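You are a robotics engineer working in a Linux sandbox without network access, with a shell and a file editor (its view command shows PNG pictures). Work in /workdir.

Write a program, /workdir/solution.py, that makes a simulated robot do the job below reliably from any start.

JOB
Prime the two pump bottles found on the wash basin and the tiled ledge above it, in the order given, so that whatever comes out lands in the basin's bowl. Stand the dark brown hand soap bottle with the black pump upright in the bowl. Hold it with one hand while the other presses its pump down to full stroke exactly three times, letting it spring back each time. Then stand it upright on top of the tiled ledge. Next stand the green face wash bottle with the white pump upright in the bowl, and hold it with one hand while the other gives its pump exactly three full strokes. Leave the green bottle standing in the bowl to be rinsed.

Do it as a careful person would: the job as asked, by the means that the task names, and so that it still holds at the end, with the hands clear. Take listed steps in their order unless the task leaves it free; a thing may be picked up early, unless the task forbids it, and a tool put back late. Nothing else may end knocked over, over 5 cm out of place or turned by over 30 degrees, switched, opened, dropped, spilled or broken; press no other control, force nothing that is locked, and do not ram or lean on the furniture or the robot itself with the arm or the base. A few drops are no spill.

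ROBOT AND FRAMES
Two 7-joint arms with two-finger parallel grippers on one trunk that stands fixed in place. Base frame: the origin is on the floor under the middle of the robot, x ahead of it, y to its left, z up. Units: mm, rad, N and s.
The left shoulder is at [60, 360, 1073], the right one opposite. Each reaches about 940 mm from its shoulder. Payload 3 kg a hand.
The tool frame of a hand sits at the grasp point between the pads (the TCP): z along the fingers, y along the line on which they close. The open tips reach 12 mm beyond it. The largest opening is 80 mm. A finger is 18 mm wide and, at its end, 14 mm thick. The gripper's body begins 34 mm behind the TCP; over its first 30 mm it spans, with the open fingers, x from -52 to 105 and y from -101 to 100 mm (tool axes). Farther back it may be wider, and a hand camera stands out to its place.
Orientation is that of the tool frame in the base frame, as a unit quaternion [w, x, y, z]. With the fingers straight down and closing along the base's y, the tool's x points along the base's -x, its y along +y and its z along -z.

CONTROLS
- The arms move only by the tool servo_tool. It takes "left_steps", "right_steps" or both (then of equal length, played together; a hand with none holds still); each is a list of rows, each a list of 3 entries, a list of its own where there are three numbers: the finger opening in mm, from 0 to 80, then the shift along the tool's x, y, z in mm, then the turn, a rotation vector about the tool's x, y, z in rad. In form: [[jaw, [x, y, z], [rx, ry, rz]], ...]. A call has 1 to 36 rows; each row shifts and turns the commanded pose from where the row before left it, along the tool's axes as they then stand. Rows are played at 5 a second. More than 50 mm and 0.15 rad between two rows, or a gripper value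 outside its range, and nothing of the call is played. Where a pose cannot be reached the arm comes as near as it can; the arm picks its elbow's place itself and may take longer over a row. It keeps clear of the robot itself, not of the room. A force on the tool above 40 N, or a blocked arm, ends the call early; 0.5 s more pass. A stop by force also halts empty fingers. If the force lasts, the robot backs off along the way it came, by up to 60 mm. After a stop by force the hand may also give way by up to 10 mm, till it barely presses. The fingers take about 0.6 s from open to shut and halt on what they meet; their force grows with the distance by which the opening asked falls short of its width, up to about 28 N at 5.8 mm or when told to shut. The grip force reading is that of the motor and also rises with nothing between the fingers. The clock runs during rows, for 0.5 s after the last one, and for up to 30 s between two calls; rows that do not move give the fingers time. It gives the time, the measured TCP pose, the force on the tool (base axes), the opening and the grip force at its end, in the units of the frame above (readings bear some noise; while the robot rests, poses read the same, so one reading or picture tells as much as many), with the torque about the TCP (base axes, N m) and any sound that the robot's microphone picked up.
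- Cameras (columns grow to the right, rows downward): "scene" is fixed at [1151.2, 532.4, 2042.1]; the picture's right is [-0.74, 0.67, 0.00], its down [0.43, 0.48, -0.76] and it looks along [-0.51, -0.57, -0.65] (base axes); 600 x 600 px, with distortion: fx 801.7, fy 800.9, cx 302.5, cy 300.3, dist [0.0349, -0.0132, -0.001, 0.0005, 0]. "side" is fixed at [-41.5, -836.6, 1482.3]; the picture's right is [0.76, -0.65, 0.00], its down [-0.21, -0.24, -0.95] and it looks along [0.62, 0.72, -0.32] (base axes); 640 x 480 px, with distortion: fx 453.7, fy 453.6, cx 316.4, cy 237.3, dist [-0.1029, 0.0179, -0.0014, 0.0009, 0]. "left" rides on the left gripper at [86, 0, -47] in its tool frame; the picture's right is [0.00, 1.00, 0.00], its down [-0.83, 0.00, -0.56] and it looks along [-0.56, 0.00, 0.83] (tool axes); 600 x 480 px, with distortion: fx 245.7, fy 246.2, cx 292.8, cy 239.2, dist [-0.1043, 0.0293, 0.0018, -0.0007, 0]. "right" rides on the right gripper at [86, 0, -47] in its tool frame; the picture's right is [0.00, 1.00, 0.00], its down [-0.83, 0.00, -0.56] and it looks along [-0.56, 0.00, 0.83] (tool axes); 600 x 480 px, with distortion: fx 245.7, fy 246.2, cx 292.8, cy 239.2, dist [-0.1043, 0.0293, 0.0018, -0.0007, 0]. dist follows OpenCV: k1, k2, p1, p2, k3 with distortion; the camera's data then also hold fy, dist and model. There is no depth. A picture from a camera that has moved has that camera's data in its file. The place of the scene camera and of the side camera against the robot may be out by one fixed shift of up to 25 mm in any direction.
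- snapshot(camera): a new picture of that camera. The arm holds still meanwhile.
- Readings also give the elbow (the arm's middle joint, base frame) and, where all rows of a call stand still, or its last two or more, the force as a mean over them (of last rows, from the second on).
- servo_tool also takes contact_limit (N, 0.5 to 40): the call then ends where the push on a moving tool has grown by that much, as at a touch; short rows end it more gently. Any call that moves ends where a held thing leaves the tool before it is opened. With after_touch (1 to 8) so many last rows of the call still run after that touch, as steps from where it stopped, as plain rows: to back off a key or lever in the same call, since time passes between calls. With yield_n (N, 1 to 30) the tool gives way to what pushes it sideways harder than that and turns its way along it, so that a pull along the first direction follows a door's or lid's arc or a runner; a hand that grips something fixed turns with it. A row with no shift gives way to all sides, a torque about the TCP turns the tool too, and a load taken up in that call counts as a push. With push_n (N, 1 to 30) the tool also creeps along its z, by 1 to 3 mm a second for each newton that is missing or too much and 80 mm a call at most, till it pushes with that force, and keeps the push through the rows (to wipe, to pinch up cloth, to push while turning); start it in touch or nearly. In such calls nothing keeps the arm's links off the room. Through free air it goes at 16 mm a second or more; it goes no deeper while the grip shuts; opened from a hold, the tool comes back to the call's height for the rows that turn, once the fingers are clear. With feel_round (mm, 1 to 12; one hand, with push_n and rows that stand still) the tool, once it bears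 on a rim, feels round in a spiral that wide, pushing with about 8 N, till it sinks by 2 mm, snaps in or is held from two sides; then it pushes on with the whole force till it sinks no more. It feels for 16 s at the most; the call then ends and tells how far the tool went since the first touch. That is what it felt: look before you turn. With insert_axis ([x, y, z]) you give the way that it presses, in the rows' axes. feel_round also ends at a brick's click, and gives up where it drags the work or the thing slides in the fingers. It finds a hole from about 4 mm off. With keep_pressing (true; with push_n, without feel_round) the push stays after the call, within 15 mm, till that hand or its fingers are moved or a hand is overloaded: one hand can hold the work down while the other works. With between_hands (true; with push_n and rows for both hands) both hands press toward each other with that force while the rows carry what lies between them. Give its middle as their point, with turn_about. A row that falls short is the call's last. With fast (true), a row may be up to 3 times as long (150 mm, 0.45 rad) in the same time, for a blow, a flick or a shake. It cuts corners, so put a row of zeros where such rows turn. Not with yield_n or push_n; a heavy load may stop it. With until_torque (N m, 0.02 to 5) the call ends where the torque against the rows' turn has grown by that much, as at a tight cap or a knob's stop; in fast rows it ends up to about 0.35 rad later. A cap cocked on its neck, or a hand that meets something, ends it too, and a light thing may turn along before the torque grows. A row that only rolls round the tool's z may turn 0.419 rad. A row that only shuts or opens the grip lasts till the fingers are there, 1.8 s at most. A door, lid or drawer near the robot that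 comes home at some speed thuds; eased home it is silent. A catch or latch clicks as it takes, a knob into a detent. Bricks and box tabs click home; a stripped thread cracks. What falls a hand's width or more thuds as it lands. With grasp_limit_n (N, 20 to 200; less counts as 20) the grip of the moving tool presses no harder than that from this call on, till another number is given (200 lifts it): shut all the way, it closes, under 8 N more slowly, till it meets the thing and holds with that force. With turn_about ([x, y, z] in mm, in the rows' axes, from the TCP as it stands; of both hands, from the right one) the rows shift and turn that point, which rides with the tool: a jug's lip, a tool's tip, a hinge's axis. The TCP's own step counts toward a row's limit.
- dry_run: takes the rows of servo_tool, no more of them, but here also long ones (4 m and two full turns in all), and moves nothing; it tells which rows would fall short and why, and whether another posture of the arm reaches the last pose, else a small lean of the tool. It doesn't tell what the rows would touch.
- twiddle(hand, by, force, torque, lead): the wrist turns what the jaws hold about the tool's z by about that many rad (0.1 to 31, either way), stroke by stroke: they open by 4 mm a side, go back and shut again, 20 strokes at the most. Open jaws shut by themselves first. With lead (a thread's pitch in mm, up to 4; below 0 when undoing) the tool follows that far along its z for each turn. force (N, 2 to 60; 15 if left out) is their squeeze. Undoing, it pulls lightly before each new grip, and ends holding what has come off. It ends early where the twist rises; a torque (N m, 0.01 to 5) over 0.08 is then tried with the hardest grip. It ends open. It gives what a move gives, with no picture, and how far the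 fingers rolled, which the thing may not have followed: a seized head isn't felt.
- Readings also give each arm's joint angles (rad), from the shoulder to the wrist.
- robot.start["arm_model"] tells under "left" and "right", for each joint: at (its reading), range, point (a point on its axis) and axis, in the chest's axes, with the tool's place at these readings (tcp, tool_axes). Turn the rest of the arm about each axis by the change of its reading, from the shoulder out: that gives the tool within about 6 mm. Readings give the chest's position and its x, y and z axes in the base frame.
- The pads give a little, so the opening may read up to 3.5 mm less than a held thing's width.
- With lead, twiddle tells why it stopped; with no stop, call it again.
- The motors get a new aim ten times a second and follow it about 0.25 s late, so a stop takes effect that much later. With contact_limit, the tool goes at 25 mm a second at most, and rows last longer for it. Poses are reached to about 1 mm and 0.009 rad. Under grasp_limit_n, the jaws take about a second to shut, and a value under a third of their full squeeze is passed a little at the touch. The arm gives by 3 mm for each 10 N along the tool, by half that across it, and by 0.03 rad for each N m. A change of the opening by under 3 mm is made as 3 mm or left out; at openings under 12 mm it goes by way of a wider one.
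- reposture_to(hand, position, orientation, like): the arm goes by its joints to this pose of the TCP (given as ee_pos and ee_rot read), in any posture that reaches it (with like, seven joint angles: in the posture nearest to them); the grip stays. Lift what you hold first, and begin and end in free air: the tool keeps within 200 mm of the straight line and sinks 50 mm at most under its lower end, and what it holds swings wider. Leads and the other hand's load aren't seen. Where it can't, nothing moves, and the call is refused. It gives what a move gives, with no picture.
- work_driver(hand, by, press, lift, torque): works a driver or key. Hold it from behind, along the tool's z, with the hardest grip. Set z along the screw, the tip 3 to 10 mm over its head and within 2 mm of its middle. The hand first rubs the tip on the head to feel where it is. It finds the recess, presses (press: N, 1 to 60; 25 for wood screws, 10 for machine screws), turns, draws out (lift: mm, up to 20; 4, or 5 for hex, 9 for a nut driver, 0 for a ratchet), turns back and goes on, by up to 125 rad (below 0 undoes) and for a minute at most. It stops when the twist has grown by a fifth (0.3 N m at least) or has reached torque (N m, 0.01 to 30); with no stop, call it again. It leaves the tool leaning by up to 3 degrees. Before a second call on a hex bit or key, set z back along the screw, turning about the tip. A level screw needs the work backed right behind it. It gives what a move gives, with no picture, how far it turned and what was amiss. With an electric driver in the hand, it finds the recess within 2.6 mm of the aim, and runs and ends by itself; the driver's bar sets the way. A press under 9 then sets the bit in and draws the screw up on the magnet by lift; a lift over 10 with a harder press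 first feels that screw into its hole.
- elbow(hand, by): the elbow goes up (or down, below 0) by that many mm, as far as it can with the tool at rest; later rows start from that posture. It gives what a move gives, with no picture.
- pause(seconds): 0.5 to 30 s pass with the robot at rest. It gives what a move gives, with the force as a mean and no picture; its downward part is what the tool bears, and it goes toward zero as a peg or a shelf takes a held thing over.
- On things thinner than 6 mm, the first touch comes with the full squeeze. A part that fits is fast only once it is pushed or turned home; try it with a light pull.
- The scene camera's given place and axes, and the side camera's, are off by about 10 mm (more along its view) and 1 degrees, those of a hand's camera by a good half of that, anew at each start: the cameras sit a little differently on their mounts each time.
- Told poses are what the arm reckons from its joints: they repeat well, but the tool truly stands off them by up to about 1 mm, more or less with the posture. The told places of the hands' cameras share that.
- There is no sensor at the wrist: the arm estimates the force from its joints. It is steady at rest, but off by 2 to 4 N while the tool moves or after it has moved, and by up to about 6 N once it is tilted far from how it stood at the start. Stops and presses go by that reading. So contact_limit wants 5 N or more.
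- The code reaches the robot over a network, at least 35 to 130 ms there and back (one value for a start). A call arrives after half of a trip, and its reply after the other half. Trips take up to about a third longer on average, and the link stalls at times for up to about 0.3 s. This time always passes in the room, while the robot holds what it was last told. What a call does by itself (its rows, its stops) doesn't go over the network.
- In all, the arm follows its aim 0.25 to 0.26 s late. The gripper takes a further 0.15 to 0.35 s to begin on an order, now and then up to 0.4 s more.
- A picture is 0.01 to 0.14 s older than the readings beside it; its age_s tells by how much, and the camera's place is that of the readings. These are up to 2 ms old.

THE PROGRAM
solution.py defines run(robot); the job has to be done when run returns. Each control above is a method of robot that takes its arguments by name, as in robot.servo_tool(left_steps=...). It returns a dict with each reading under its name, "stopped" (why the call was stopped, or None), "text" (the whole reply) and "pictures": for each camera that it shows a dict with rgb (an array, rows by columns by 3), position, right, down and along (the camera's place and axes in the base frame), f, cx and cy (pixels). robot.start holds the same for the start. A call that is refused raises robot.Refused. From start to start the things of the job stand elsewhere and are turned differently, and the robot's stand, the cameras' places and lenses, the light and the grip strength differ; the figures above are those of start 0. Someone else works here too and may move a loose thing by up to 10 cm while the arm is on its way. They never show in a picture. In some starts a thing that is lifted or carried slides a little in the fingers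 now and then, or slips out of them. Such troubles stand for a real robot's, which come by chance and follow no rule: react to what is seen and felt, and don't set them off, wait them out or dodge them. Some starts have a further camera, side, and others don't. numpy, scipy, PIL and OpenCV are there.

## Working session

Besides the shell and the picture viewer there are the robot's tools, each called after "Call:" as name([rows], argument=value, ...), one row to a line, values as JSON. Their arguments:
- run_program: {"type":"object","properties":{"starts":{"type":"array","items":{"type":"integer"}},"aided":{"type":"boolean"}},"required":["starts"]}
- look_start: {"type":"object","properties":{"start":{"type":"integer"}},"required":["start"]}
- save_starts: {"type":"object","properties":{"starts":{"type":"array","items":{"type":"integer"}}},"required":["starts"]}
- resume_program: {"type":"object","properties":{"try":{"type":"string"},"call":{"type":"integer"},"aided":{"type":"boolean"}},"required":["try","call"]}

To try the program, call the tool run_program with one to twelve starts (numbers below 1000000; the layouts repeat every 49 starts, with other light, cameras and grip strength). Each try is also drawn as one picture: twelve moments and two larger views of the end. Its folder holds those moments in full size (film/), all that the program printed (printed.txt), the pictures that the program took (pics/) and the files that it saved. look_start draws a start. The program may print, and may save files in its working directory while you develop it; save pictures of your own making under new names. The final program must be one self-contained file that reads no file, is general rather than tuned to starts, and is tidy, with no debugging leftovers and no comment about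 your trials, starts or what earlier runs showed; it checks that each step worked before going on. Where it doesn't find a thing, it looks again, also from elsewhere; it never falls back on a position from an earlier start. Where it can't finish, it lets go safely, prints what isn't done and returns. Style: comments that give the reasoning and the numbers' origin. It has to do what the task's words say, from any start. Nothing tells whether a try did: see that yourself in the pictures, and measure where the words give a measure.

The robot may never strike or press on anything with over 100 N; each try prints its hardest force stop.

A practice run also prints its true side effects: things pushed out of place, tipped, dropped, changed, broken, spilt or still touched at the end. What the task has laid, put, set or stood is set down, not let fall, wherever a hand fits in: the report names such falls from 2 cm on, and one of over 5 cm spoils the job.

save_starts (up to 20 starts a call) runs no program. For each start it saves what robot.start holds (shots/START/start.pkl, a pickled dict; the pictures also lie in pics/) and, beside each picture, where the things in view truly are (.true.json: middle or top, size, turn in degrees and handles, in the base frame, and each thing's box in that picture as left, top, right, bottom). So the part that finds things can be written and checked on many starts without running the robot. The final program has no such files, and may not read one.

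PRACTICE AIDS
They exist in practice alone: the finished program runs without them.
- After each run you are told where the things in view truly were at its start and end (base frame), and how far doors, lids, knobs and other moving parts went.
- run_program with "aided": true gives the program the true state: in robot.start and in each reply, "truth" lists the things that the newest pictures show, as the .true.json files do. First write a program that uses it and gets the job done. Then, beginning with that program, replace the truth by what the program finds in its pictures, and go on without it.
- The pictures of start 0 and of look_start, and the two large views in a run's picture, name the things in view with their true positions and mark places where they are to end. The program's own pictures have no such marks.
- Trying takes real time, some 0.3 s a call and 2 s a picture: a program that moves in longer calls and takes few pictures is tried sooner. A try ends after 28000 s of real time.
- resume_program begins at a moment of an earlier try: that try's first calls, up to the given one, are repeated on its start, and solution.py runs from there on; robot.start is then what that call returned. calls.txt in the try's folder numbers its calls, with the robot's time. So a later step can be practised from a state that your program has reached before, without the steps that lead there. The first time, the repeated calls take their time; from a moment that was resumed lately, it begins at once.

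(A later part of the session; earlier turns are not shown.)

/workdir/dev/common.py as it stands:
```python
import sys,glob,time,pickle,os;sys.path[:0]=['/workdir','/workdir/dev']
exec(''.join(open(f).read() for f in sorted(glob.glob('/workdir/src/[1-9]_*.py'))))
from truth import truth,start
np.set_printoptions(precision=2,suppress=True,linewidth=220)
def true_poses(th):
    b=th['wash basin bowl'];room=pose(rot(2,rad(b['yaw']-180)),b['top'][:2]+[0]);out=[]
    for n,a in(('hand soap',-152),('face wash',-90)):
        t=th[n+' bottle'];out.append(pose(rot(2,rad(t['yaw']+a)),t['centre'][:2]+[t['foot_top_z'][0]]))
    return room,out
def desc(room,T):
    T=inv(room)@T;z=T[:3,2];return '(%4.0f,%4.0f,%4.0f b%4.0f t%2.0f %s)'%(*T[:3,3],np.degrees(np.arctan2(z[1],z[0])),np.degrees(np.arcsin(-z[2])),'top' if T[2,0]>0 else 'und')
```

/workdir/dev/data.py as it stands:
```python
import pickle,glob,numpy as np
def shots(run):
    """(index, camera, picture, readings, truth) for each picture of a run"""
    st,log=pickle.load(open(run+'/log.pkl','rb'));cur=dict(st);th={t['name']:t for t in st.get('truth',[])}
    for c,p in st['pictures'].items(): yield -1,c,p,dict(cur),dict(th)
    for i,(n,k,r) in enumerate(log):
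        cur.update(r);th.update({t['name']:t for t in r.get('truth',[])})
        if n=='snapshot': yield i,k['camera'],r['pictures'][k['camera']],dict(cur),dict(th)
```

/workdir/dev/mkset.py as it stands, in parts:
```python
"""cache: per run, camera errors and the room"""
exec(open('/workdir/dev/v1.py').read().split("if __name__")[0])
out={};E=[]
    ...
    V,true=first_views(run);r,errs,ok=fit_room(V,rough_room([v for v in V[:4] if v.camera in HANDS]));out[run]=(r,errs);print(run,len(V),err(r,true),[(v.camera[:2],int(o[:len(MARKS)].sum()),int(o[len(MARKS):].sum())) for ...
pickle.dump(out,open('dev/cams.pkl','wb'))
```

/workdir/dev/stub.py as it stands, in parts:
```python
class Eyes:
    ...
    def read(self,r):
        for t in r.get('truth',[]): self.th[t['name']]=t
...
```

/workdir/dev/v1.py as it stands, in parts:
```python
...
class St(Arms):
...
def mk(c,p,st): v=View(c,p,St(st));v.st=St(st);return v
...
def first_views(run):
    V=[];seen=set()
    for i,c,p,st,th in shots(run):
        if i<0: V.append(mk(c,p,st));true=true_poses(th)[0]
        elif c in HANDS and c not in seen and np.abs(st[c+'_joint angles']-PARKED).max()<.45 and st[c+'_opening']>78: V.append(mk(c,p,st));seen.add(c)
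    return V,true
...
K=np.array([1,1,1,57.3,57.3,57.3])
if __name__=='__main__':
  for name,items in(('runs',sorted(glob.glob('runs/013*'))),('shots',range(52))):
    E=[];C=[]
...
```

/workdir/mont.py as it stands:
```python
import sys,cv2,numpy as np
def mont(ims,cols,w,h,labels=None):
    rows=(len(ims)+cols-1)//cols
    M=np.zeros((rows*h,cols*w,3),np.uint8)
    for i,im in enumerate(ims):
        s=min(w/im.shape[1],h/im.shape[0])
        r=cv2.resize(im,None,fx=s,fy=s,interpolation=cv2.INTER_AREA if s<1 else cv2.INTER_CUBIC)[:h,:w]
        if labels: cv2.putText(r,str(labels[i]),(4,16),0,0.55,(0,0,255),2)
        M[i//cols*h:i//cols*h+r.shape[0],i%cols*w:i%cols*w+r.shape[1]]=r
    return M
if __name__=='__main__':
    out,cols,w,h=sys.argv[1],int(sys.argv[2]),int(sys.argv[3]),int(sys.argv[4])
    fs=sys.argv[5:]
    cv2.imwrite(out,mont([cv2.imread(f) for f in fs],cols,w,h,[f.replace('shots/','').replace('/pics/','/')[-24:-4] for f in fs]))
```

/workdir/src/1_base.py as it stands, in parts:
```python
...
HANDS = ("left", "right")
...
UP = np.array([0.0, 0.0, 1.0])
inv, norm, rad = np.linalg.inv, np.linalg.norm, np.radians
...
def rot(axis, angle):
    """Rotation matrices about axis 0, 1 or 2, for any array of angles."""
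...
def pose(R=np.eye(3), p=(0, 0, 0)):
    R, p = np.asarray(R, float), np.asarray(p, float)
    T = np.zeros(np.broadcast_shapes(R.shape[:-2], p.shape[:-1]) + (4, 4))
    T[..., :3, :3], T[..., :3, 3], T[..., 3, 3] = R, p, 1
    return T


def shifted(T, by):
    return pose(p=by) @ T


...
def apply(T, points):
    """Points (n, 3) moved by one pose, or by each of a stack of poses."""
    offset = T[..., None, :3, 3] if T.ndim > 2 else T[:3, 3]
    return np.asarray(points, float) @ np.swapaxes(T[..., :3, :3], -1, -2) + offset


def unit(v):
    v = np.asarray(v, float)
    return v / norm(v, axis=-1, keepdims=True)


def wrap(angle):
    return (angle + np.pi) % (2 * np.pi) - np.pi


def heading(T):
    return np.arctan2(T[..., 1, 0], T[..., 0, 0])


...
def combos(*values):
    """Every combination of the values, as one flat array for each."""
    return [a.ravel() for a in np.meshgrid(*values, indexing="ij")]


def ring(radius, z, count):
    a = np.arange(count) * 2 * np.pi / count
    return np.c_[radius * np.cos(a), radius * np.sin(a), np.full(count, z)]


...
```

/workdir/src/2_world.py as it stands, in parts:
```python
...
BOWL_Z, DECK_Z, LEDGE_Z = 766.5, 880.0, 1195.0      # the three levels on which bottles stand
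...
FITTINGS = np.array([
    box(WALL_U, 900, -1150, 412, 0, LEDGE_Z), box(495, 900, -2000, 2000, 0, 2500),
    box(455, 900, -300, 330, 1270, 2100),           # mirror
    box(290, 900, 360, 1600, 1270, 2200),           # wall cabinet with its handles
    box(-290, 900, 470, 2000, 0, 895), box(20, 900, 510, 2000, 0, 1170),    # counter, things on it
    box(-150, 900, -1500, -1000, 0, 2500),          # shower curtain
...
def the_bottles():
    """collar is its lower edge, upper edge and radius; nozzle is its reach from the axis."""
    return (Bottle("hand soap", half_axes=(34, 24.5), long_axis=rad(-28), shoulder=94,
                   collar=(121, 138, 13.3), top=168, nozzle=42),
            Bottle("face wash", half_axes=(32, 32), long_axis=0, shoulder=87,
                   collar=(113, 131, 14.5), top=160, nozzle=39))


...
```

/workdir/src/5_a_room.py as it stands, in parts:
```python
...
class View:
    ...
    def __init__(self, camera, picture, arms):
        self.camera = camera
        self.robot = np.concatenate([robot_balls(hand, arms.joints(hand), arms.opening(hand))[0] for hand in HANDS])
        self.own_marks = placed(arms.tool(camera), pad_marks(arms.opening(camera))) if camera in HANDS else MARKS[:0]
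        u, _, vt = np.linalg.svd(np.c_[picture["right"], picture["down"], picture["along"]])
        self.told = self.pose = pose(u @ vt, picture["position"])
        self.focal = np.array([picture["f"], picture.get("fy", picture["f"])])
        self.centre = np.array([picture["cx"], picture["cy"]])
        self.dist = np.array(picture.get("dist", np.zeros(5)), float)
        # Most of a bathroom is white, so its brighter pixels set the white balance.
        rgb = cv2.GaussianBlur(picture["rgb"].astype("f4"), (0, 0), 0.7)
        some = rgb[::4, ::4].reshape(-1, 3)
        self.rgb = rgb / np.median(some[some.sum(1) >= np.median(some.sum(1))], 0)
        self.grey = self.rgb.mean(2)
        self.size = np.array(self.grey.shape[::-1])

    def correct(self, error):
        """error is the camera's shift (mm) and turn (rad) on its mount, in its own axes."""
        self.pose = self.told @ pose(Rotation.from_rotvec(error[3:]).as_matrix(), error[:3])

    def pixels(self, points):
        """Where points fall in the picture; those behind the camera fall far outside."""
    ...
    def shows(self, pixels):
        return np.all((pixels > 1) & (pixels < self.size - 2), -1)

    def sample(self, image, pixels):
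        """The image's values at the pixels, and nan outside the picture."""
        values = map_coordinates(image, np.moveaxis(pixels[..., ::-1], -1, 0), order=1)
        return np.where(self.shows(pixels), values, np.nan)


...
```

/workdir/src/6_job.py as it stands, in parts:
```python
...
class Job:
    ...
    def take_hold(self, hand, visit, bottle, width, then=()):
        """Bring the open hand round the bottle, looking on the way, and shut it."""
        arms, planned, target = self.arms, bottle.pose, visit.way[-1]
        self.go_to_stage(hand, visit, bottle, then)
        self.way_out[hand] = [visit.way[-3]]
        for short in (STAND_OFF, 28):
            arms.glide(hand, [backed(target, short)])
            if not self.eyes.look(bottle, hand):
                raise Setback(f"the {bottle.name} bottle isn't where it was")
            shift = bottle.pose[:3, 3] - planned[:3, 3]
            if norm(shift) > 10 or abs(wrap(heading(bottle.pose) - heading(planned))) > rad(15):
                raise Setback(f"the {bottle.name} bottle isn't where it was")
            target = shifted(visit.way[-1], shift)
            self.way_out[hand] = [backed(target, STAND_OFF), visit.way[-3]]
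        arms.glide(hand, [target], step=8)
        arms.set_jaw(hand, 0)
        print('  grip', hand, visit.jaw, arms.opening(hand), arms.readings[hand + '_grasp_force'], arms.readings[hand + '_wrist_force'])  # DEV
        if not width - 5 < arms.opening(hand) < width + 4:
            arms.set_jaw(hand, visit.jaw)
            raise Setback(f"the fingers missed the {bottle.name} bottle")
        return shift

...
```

View /workdir/view/a.png

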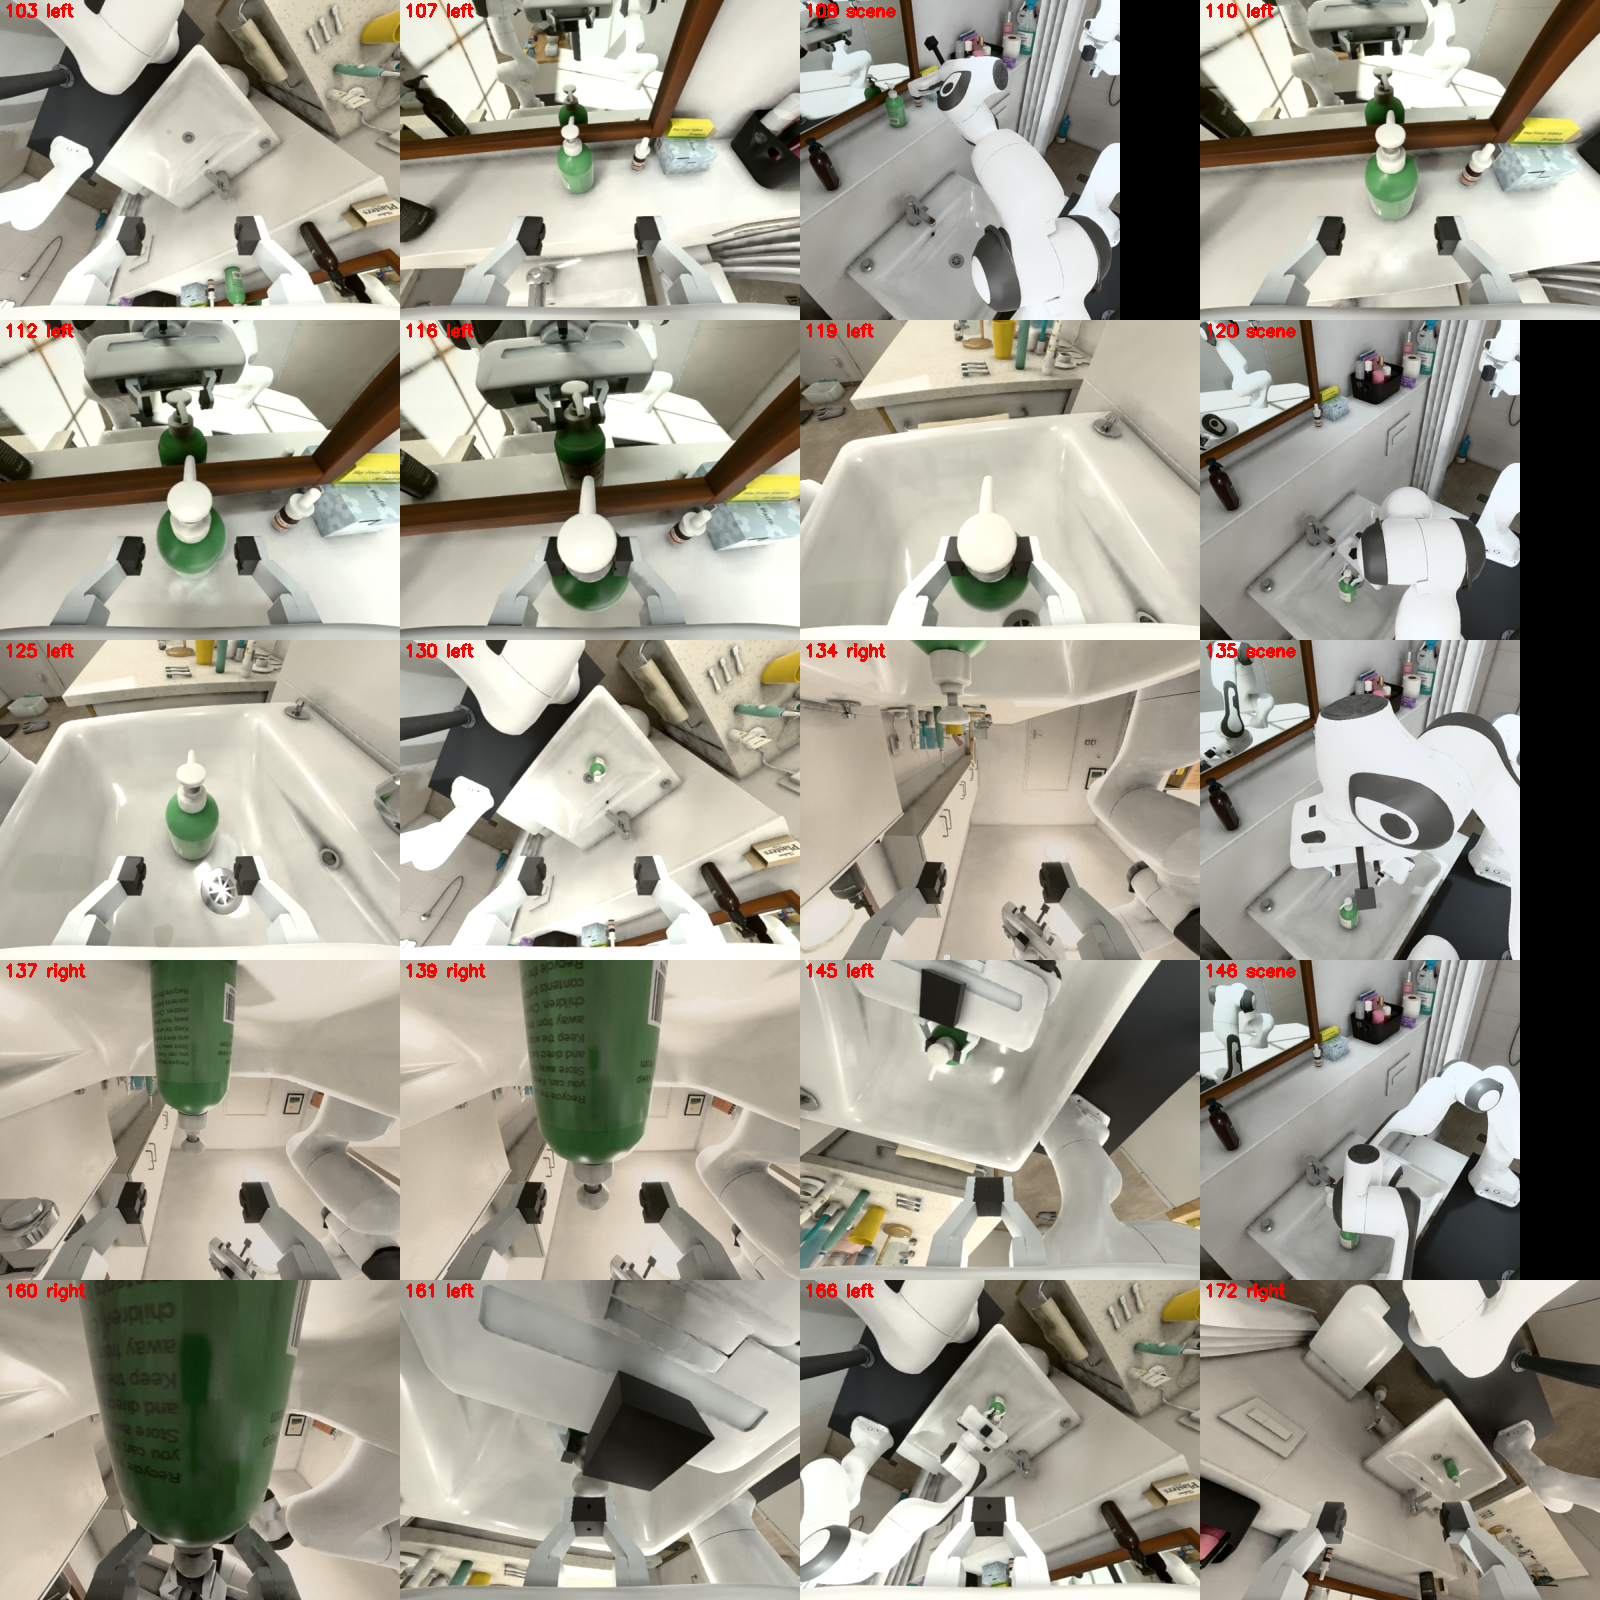

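```bash
cd /workdir && export OMP_NUM_THREADS=1 && cat > dev/tex.py <<'E'
exec(open('/workdir/dev/v1.py').read().split("if __name__")[0])
C=pickle.load(open('dev/cams.pkl','rb'));B=the_bottles()
az,z=np.meshgrid(rad(np.arange(-180,180,1.)),np.arange(100,0,-.6))
acc=[[],[]]
for run in sorted(glob.glob('runs/013*')):
    for i,c,p,st,th in shots(run):
        if c not in HANDS or st[c+'_opening']<37 or st[c+'_grasp_force']>5: continue
        v=None
        for k,T in enumerate(true_poses(th)[1]):
            b=B[k];O=rot(2,b.long_axis);a=az-b.long_axis
            P=np.stack([b.half_axes[0]*np.cos(a),b.half_axes[1]*np.sin(a),z],-1)@O.T;N=unit(np.stack([np.cos(a)/b.half_axes[0],np.sin(a)/b.half_axes[1],0*z],-1))@O.T
            e=apply(inv(T),p['position'])
            if norm(e-(0,0,80))>330: continue
            if v is None: v=mk(c,p,st);v.correct(C[run][1][c])
            px=v.pixels(apply(T,P.reshape(-1,3)).reshape(P.shape));w=(unit(e-P)*N).sum(-1)>.45
            im=np.stack([v.sample(v.rgb[...,j],px) for j in range(3)],-1);im[~w]=np.nan
            if np.isfinite(im).any(): acc[k].append(im)
import warnings;warnings.simplefilter('ignore')
rows=[]
for k in (0,1):
    A=np.array(acc[k]);print(len(A));m=np.nan_to_num(np.nanmedian(A,0))
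    f=A.mean(-1) if k==0 else (A[...,1]-np.maximum(A[...,0],A[...,2]))/A[...,1]*2
    rows.append(np.hstack([m[...,::-1]]+[np.repeat(np.nan_to_num(np.nanpercentile(f,q,0))[...,None],3,2) for q in (50,)]))
    for a0 in range(0,360,30): print(k,a0-180,np.nanpercentile(f[:,50:140,a0:a0+30],[5,25,50,75,95])/(1+k),np.nanpercentile(A.mean(-1)[:,50:140,a0:a0+30],[5,25,50,75,95]))
cv2.imwrite('view/a.png',cv2.resize(np.clip(np.vstack(rows)*255,0,255).astype('u1'),None,fx=2.2,fy=2.2,interpolation=cv2.INTER_CUBIC))
E
python3 dev/tex.py
```

```text
59
0 -180 [0.06 0.09 0.11 0.12 0.19] [0.06 0.09 0.11 0.12 0.19]
0 -150 [0.05 0.09 0.1  0.12 0.17] [0.05 0.09 0.1  0.12 0.17]
0 -120 [0.07 0.09 0.11 0.13 0.19] [0.07 0.09 0.11 0.13 0.19]
0 -90 [0.09 0.11 0.13 0.16 0.25] [0.09 0.11 0.13 0.16 0.25]
0 -60 [0.09 0.1  0.13 0.14 0.2 ] [0.09 0.1  0.13 0.14 0.2 ]
0 -30 [0.08 0.15 0.2  0.24 0.27] [0.08 0.15 0.2  0.24 0.27]
0 0 [0.17 0.21 0.24 0.26 0.33] [0.17 0.21 0.24 0.26 0.33]
0 30 [0.14 0.19 0.23 0.27 0.32] [0.14 0.19 0.23 0.27 0.32]
0 60 [0.09 0.17 0.23 0.31 0.36] [0.09 0.17 0.23 0.31 0.36]
0 90 [0.06 0.09 0.13 0.17 0.27] [0.06 0.09 0.13 0.17 0.27]
0 120 [0.07 0.1  0.11 0.16 0.29] [0.07 0.1  0.11 0.16 0.29]
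0 150 [0.07 0.1  0.12 0.18 0.6 ] [0.07 0.1  0.12 0.18 0.6 ]
50
1 -180 [0.19 0.24 0.27 0.3  0.37] [0.24 0.3  0.36 0.47 0.65]
1 -150 [0.19 0.24 0.26 0.29 0.36] [0.24 0.3  0.36 0.46 0.59]
1 -120 [0.18 0.23 0.26 0.27 0.3 ] [0.26 0.32 0.38 0.48 0.53]
1 -90 [0.22 0.26 0.28 0.29 0.31] [0.34 0.4  0.55 0.57 0.62]
1 -60 [-0.02 -0.01 -0.01  0.01  0.09] [0.57 0.89 1.02 1.11 1.16]
1 -30 [-0.02 -0.01 -0.01 -0.01 -0.  ] [0.72 0.94 1.02 1.05 1.08]
1 0 [-0.02 -0.01 -0.   -0.    0.01] [0.61 0.78 1.02 1.04 1.08]
1 30 [-0.01 -0.01 -0.    0.    0.01] [0.63 0.79 1.01 1.04 1.07]
1 60 [0.1  0.24 0.25 0.26 0.31] [0.29 0.39 0.48 0.53 0.65]
1 90 [-0.04 -0.    0.22  0.27  0.31] [0.23 0.31 0.36 0.46 0.67]
1 120 [-0.02 -0.    0.22  0.28  0.36] [0.26 0.35 0.43 0.55 0.78]
1 150 [0.1  0.25 0.28 0.31 0.37] [0.27 0.34 0.39 0.48 0.71]
```

View /workdir/view/a.png

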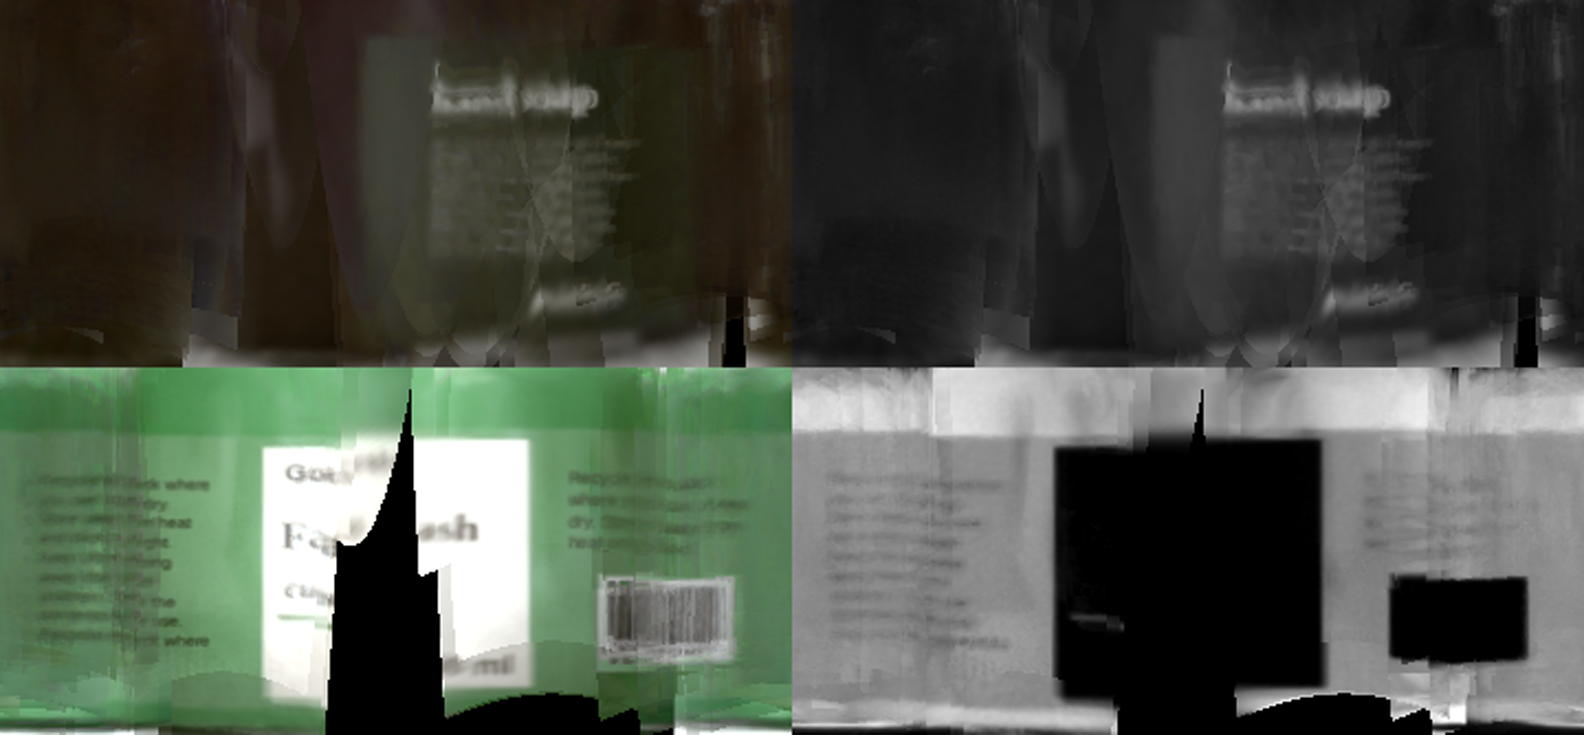

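```bash
cd /workdir && export OMP_NUM_THREADS=1 && cat > src/5_b_bottles.py <<'E'

# ------------------------------------------------------- finding the bottles
# A bottle is told by its colour.  Every place where one can stand is tried roughly; at the
# best ones its outline is drawn over each view, and moved and turned till it fits.

def darkness(rgb):
    """1 on the soap bottle, which is at most 0.3 as bright as the white around it, and 0 on that white."""
    return np.clip((0.72 - rgb.mean(-1)) / 0.42, 0, 1)


def greenness(rgb):
    """1 on the face wash bottle, whose green tops its red and blue by a quarter, and 0 on what is grey."""
    red, green, blue = np.moveaxis(rgb, -1, 0)
    return np.clip((green - np.maximum(red, blue)) / (green + 0.05) / 0.2, 0, 1)


def turned(*rings):
    """Points round a convex part, from (z, radius) or (z, long, short) rings."""
    return np.concatenate([ring(1, z, 24) * (radii[0], radii[-1], 1) for z, *radii in rings])


def spout(*stations):
    """A bent nozzle as convex pieces, from (x, z, radius) stations."""
    balls = [r * np.r_[np.eye(3), -np.eye(3)] + (x, 0, z) for x, z, r in stations]
    return [np.r_[a, b] for a, b in zip(balls, balls[1:])]


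def sticker(radius, first, last, low, high):
    """The lower and upper edge of a label on a round body, between two bearings in degrees."""
    a = rad(np.linspace(first, last, 40))
    return np.array([np.c_[radius * np.cos(a), radius * np.sin(a), np.full(40, z)] for z in (low, high)])


# The pump has the body's colour (1) or hasn't (0); labels never have it.
Looks = namedtuple("Looks", "colour body pump pump_colour labels")
LOOKS = {
    "hand soap": Looks(
        darkness, turned((0, 30, 21), (5, 34, 24.5), (98, 34, 24.5), (108, 31, 23), (116, 24, 19), (121, 14)) @ rot(2, rad(28)),
        [turned((121, 13.7), (138, 13.7)), turned((138, 8), (145, 8)), turned((145, 3.5), (155, 3.5)),
         turned((153, 4), (159, 12), (165, 12), (167, 9)), *spout((10, 163, 4), (33, 162, 3.2), (40, 157, 2.6))], 1, []),
    "face wash": Looks(
        greenness, turned((0, 28), (5, 32), (88, 32), (99, 29.5), (107, 24), (112.5, 15)),
        [turned((112.5, 14.5), (131, 14.5)), turned((131, 4), (146, 4)), turned((146, 6), (151, 13), (158, 13), (160, 10)),
         *spout((10, 155, 4), (31, 154, 3.2), (36, 150, 2.6))], 0,
        [sticker(32, -60, 60, 11, 79), sticker(32, 92, 155, 20, 43)])}


def in_sight(view, room, points):
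    """Whether the view shows the points (n, 3): nothing of the robot about them, no fitting well before them."""
    eye = view.pose[:3, 3]
    reach, rays = norm(points - eye, axis=1, keepdims=True), unit(points - eye)
    centres, radii = view.robot[:, :3] - eye, view.robot[:, 3]
    depth = rays @ centres.T
    robot = ((centres ** 2).sum(1) - depth ** 2 < radii ** 2) & (depth > radii) & (depth < reach + 60)
    rays = (rays @ room[:3, :3] + 1e-9)[:, None]
    middle = (FITTINGS[:, :3] - apply(inv(room), eye)) / rays
    half = (FITTINGS[:, 3:6] + FITTINGS[:, 6:] * (1, 1, 0)) / np.abs(rays)
    enter, leave = (middle - half).max(2), (middle + half).min(2)
    fitting = (0 < enter) & (enter < np.minimum(leave, reach - 45))
    return view.shows(view.pixels(points)) & ~robot.any(1) & ~fitting.any(1)


def square_to(sight):
    """The directions to the right and downward for lines of sight, such that the vertical stays upright."""
    right = unit(np.cross(sight, UP) + 1e-9)
    return right, np.cross(unit(sight), right)


def standing_places(room):
    """Places 8 mm apart at which a bottle can stand in the bowl, on the deck or on the ledge."""
    areas = [((-88, 97), (-144, 145), BOWL_Z), ((176, 273), (-280, 281), DECK_Z), ((304, 465), (-480, 385), LEDGE_Z)]
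    return apply(room, np.concatenate(
        [np.stack(combos(np.arange(*u, 8), np.arange(*v, 8), [z]), 1) for u, v, z in areas]))


def rough_scores(view, room, bottle, places):
    """By how much the bottle's colour is stronger where its body would be than on both sides of that."""
    colour, (long, short), total = LOOKS[bottle.name].colour(view.rgb), bottle.half_axes, 0
    for z in (25, 55, 85, 100):
        axis = places + z * UP
        across = square_to(axis - view.pose[:3, 3])[0]
        offsets = np.array([-long - 16, -0.7 * short, 0, 0.7 * short, long + 16])
        values = view.sample(colour, view.pixels(axis + offsets[:, None, None] * across))
        score = values[1:4].mean(0) - np.nan_to_num(values[[0, 4]]).mean(0)
        total += np.where(in_sight(view, room, axis), np.nan_to_num(score), 0) / 4
    return total


class Patch:
    """The part of a view round a place, redrawn without distortion on a plane square to the line of sight."""

    SIZE, STEP = 160, 1.5       # pixels, and mm to a pixel

    def __init__(self, view, room, bottle, place):
        self.looks, self.eye = LOOKS[bottle.name], view.pose[:3, 3]
        middle = place + bottle.top / 2 * UP
        self.range, (right, down) = norm(middle - self.eye), square_to(middle - self.eye)
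        self.axes = np.c_[right, down, unit(middle - self.eye)]
        offsets = (np.arange(self.SIZE) - self.SIZE / 2) * self.STEP
        points = middle + offsets[:, None, None] * down + offsets[:, None] * right
        shown = in_sight(view, room, points[2::4, 2::4].reshape(-1, 3)).reshape(self.SIZE // 4, -1)
        rgb = cv2.remap(view.rgb, view.pixels(points).astype("f4"), None, cv2.INTER_LINEAR)
        self.shown = cv2.erode(np.kron(shown, np.ones((4, 4))).astype("f4"), np.ones((3, 3)))
        self.colour = self.looks.colour(rgb / np.percentile(rgb.mean(2)[self.shown >= self.shown.max()], 70).clip(0.3))
        self.grain = max(self.range / view.focal[0] / self.STEP, 0.8)       # the size of the camera's pixels

    def corners(self, T, points):
        """Pixels of points in the bottle frame, in the sixteenths that OpenCV draws with."""
        P = (apply(T, points) - self.eye) @ self.axes
        return np.int32(16 * (P[:, :2] / np.maximum(P[:, 2:], 10) * self.range / self.STEP + self.SIZE / 2))

    def drawn(self, T):
        """The colour that the patch would have if the bottle stood at the pose T."""
        image, looks, eye = np.zeros((self.SIZE, self.SIZE), np.uint8), self.looks, apply(inv(T), self.eye)
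        body = [(cv2.convexHull(self.corners(T, looks.body)), 1)]
        for label in looks.labels:
            facing = ((eye - label[0]) * label[0])[:, :2].sum(1) > 0
            if facing.any():
                body.append((self.corners(T, np.r_[label[0, facing], label[1, facing][::-1]]), 0))
        pump = [(cv2.convexHull(self.corners(T, part)), looks.pump_colour) for part in looks.pump]
        for outline, value in body + pump if eye[2] > looks.body[-1, 2] else pump + body:
            cv2.fillPoly(image, [outline], 255 * value, cv2.LINE_AA, 4)
        return cv2.GaussianBlur(image.astype("f4") / 255, (0, 0), self.grain)

    def gain(self, T):
        """By how much the bottle at T lessens the squared misfit, and the most that it could."""
        drawn = self.drawn(T)
        shown = drawn * self.shown / self.grain
        return np.vdot(shown, 2 * self.colour - drawn), np.vdot(shown, drawn)


def fit_bottle(patches, place, turn=None):
    """The upright pose near place that fits the patches best, and the share of the bottle that agrees."""
    def at(x):
        return pose(rot(2, x[2] / 20), (x[0], x[1], place[2]))

    def loss(x):
        return -sum(patch.gain(at(x))[0] for patch in patches)

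    def settle(x):
        return minimize(loss, x, method="Nelder-Mead",
                        options=dict(initial_simplex=x + 4 * np.eye(4, 3), xatol=0.2, fatol=np.inf)).x

    x = np.r_[place[:2], 0]
    for _ in range(2):
        x = settle(min((x + (0, 0, 20 * turn) for turn in rad(np.arange(0, 360, 10))), key=loss))
    gain, most = np.sum([patch.gain(at(x)) for patch in patches], 0)
    return at(x), gain, most
E
cat > dev/b1.py <<'E'
exec(open('/workdir/dev/v1.py').read().split("if __name__")[0])
from mont import mont
C=pickle.load(open('dev/cams.pkl','rb'));B=the_bottles()
def perr(T,true): return np.r_[(T-true)[:3,3],np.degrees(wrap(heading(T)-heading(true)))]
def show(P,T):
    d=P.drawn(T);im=np.stack([P.shown*.35+.65*np.minimum(d,P.colour)*P.shown,P.colour,d],-1);return (im*255).astype('u1')
def near_views(pat='runs/013*'):
    for run in sorted(glob.glob(pat)):
        for i,c,p,st,th in shots(run):
            if c not in HANDS or st[c+'_opening']<37 or st[c+'_grasp_force']>5: continue
            tool=St(st).tool(c)
            for k,T in enumerate(true_poses(th)[1]):
                q=apply(inv(tool),apply(T,(0,0,120)))
                if 15<q[2]<110 and norm(q[:2])<50 and th[B[k].name+' bottle']['tilt']<2:
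                    v=mk(c,p,st);v.correct(C[run][1][c]);yield run,i,v,C[run][0],k,T,tool,q[2]
E
cat > dev/b2.py <<'E'
exec(open('/workdir/dev/b1.py').read())
E=[[],[]];ims=[[],[]];rng=np.random.default_rng(0);t=time.time()
for run,i,v,room,k,T,tool,d in near_views():
    place=T[:3,3]+np.r_[rng.normal(0,3,2),0];P=Patch(v,room,B[k],place);F,g,m=fit_bottle([P],place);e=perr(F,T)
    z=unit(tool[:3,2]*(1,1,0));e=np.r_[e[:3]@z,e[:3]@tool[:3,1],e[3],g/m,m];E[k].append(e)
    im=show(P,F);cv2.putText(im,'%s %d %.0f'%(run[14:],i,d),(1,10),0,.35,(255,255,255));cv2.putText(im,'%.1f %.1f %.0f q%.2f'%tuple(e[:4]),(1,155),0,.35,(255,255,255));ims[k].append(im)
print(time.time()-t,[len(e) for e in E])
for k in (0,1):
    print(np.percentile(E[k],[0,5,25,50,75,95,100],axis=0))
    o=np.argsort([-max(abs(e[0])/2,abs(e[1])/2,abs(e[2])/10,(1-e[3])/.15) for e in E[k]]);ims[k]=[ims[k][j] for j in o[:18]]
cv2.imwrite('view/a.png',mont(ims[0]+ims[1],6,250,250))
E
python3 dev/b2.py
```

```text
10.74133586883545 [110, 54]
[[  -6.92   -3.62 -172.4     0.63 1913.48]
 [  -4.12   -2.83 -117.57    0.72 2426.26]
 [  -1.44   -1.59   -3.03    0.79 2918.17]
 [   0.49   -0.43   -0.45    0.83 3228.86]
 [   2.2     0.42    2.23    0.86 3558.87]
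 [   5.94    1.91   78.39    0.94 4471.42]
 [  20.01    2.27  179.09    0.98 5147.54]]
[[  -1.54   -3.22 -140.81    0.84  826.95]
 [   0.25   -2.7   -19.88    0.85 1121.07]
 [   1.47   -1.06   -7.09    0.91 1581.25]
 [   3.04   -0.56   -3.95    0.95 2962.32]
 [   4.67    0.71    1.93    0.98 3611.51]
 [   6.95    1.67   86.81    1.01 4115.31]
 [   7.36    2.27   93.8     1.04 4348.76]]
```

View /workdir/view/a.png

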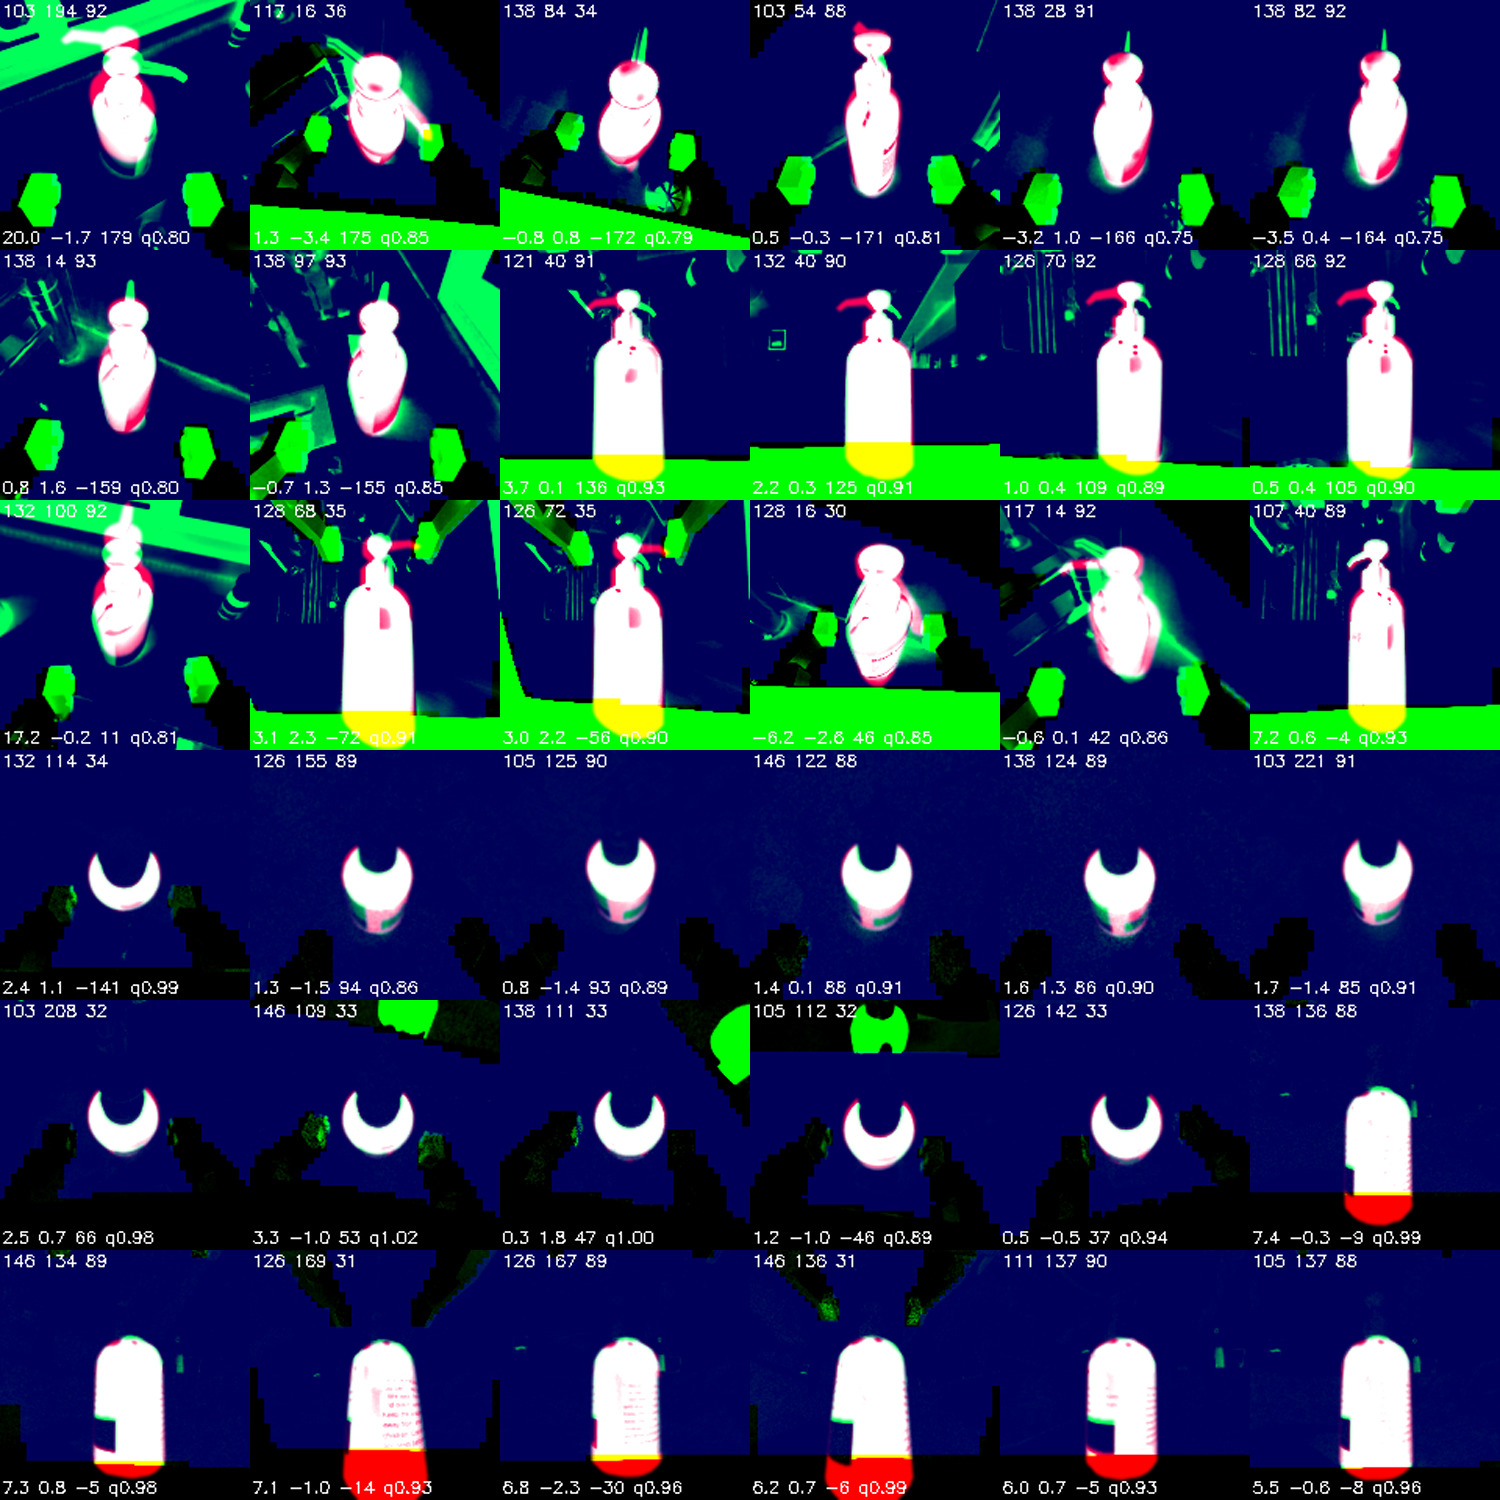

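```bash
cd /workdir && export OMP_NUM_THREADS=1 && python3 - <<'E'
import re
p='src/5_b_bottles.py';s=open(p).read()
s=s.replace('''        """Pixels of points in the bottle frame, in the sixteenths that OpenCV draws with."""
        P = (apply(T, points) - self.eye) @ self.axes
        return np.int32(16 * (P[:, :2] / np.maximum(P[:, 2:], 10) * self.range / self.STEP + self.SIZE / 2))
''','''        """Where points of the bottle at T fall, in thirds of a pixel with four binary places, as OpenCV draws."""
        P = (apply(T, points) - self.eye) @ self.axes
        return np.int32(16 * (3 * (P[:, :2] / np.maximum(P[:, 2:], 10) * self.range / self.STEP + self.SIZE / 2) + 1))
''')
s=s.replace("np.zeros((self.SIZE, self.SIZE), np.uint8)","np.zeros((3 * self.SIZE,) * 2, np.uint8)")
s=s.replace("255 * value, cv2.LINE_AA, 4)\n","255 * value, shift=4)\n        image = cv2.blur(image, (3, 3))[1::3, 1::3]\n")
s=s.replace("self.grain = max(self.range / view.focal[0] / self.STEP, 0.8)","self.grain = max(self.range / view.focal[0] / self.STEP, 0.5)")
open(p,'w').write(s)
E
cat > dev/b3.py <<'E'
"""calibrate the shapes"""
exec(open('/workdir/dev/b1.py').read())
D=[[],[]]
for run,i,v,room,k,T,tool,d in near_views(): D[k].append([Patch(v,room,B[k],T[:3,3]),T,T.copy(),tool,run,i])
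def soap(p):
    L,S,f,z1,z2,k2,z3,k3,z4,ax,rc,c1,rs,h0,h1,h2,rh,n1,nz1,r1,n2,nz2,r2,r0=p
    return Looks(darkness,turned((0,L-f,S-f),(5,L,S),(z1,L,S),(z2,13.5+k2*(L-13.5),13.5+k2*(S-13.5)),(z3,13.5+k3*(L-13.5),13.5+k3*(S-13.5)),(z4,13.5))@rot(2,rad(ax)),
      [turned((z4,rc),(c1,rc)),turned((c1,rs),(145,rs)),turned((145,3.5),(155,3.5)),turned((h0,4),(h1,rh),(h2-2,rh),(h2,rh-3)),*spout((10,163,r0),(n1,nz1,r1),(n2,nz2,r2))],1,[])
def wash(p):
    R,f,z1,z2,r2,z3,r3,z4,rc,c1,rh,h2,l0,l1,lz0,lz1,b0,b1,bz0,bz1=p
    return Looks(greenness,turned((0,R-f),(5,R),(z1,R),(z2,r2),(z3,r3),(z4,15)),[turned((z4,rc),(c1,rc)),turned((131,4),(146,4)),turned((146,6),(151,rh),(h2-2,rh),(h2,rh-3)),*spout((10,155,4),(31,154,3.2),(36,150,2.6))],0,[sticker(R,l0,l1,lz0,lz1),sticker(R,b0,b1,bz0,bz1)])
P0=[np.array([34,24.5,3.5,98,108,.85,116,.5,121,28,13.7,138,8,153,159,167,12,33,162,3.2,40,157,2.6,4]),np.array([32,4,88,99,29.5,107,24,112.5,14.5,131,13,160,-60,60,11,79,92,155,20,43.])]
St_=[np.array([.5,.5,1,2,1,.03,1,.03,1,2,.4,1,.5,1,1,1,.4,1,1,.3,1,1,.3,.3]),np.array([.4,1,2,1,.5,1,.5,1,.4,1,.4,1,2,2,1,1,2,2,1,1])]
for k,mkl in enumerate((soap,wash)):
    p=P0[k].copy()
    def tot(p):
        L=mkl(p);s=0
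        for d in D[k]: d[0].looks=L;s+=d[0].gain(d[2])[0]
        return s
    for it in range(4):
        tot(p)
        for d in D[k]:   # sideways and heading slack only, plus a little up-down
            P,T=d[:2];f=lambda x:shifted(T@pose(rot(2,x[2]/40)),P.axes[:,:2]@x[:2]);r=minimize(lambda x:-P.gain(f(x))[0]+3*(x@x),np.zeros(3),method='Nelder-Mead',options=dict(initial_simplex=np.eye(4,3),xatol=.1,fatol=np.inf));d[2]=f(r.x);d[6:]=[r.x]
        best=tot(p)
        for j in range(len(p)):
            for sg in (1,-1):
                for _ in range(3):
                    q=p.copy();q[j]+=sg*St_[k][j]/(1+(it>1));s=tot(q)
                    if s>best: best,p=s,q
                    else: break
        print(k,best/len(D[k]),p.round(2).tolist(),np.mean([d[6] for d in D[k]],0),np.std([d[6] for d in D[k]],0),flush=True)
E
time python3 dev/b3.py
```

```text
0 4311.332212844312 [32.5, 23.0, 0.5, 98.0, 107.0, 0.85, 113.0, 0.5, 119.0, 28.0, 13.7, 138.0, 8.0, 155.0, 161.0, 167.0, 12.0, 33.0, 162.0, 3.2, 40.0, 158.0, 2.3, 4.3] [-0.35  0.67  0.11] [1.27 1.28 1.  ]
0 4325.932478189153 [32.5, 23.0, 0.5, 98.0, 107.0, 0.85, 113.0, 0.5, 119.0, 28.0, 13.7, 138.0, 8.0, 154.0, 161.0, 167.0, 12.0, 33.0, 162.0, 3.2, 40.0, 158.0, 2.3, 4.3] [-0.47  0.56  0.  ] [1.21 1.22 0.64]
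0 4326.75259446317 [32.5, 23.0, 0.5, 98.0, 107.0, 0.85, 113.0, 0.5, 118.5, 28.0, 13.7, 138.0, 8.0, 153.5, 161.5, 167.0, 12.0, 33.0, 162.0, 3.2, 39.5, 158.5, 2.45, 4.3] [-0.47  0.55  0.01] [1.21 1.22 0.64]
0 4327.437803960587 [32.5, 23.0, 0.5, 98.0, 107.0, 0.85, 113.0, 0.5, 118.5, 28.0, 13.7, 138.5, 8.0, 153.0, 161.5, 167.0, 12.0, 33.0, 162.0, 3.2, 39.5, 158.5, 2.45, 4.3] [-0.46  0.59 -0.  ] [1.21 1.21 0.62]
1 3953.5463905488746 [31.2, 1.0, 90.0, 97.0, 29.5, 106.0, 24.0, 113.5, 14.5, 128.0, 13.0, 158.0, -60.0, 60.0, 11.0, 79.0, 92.0, 153.0, 20.0, 43.0] [ 0.05  0.03 -0.35] [1.12 1.27 1.14]
1 3961.238476683076 [31.2, 1.0, 90.0, 97.0, 29.5, 106.0, 24.0, 113.5, 14.5, 127.0, 13.0, 158.0, -60.0, 60.0, 11.0, 79.0, 92.0, 153.0, 20.0, 43.0] [ 0.1   0.06 -0.26] [1.09 1.16 0.83]
1 3962.5846251693147 [31.2, 1.0, 90.0, 97.0, 29.5, 105.5, 24.0, 113.5, 14.3, 128.5, 13.0, 158.0, -60.0, 60.0, 10.5, 79.0, 92.0, 152.0, 20.0, 43.0] [ 0.1   0.05 -0.29] [1.09 1.17 0.8 ]
1 3962.5244302320816 [31.2, 1.0, 90.0, 97.0, 29.5, 105.5, 24.0, 113.5, 14.3, 128.5, 12.8, 158.5, -60.0, 60.0, 10.5, 79.0, 92.0, 152.0, 20.0, 43.0] [ 0.13  0.08 -0.16] [1.08 1.08 0.59]
real	0m26.938s
user	0m25.216s
sys	0m0.272s
```

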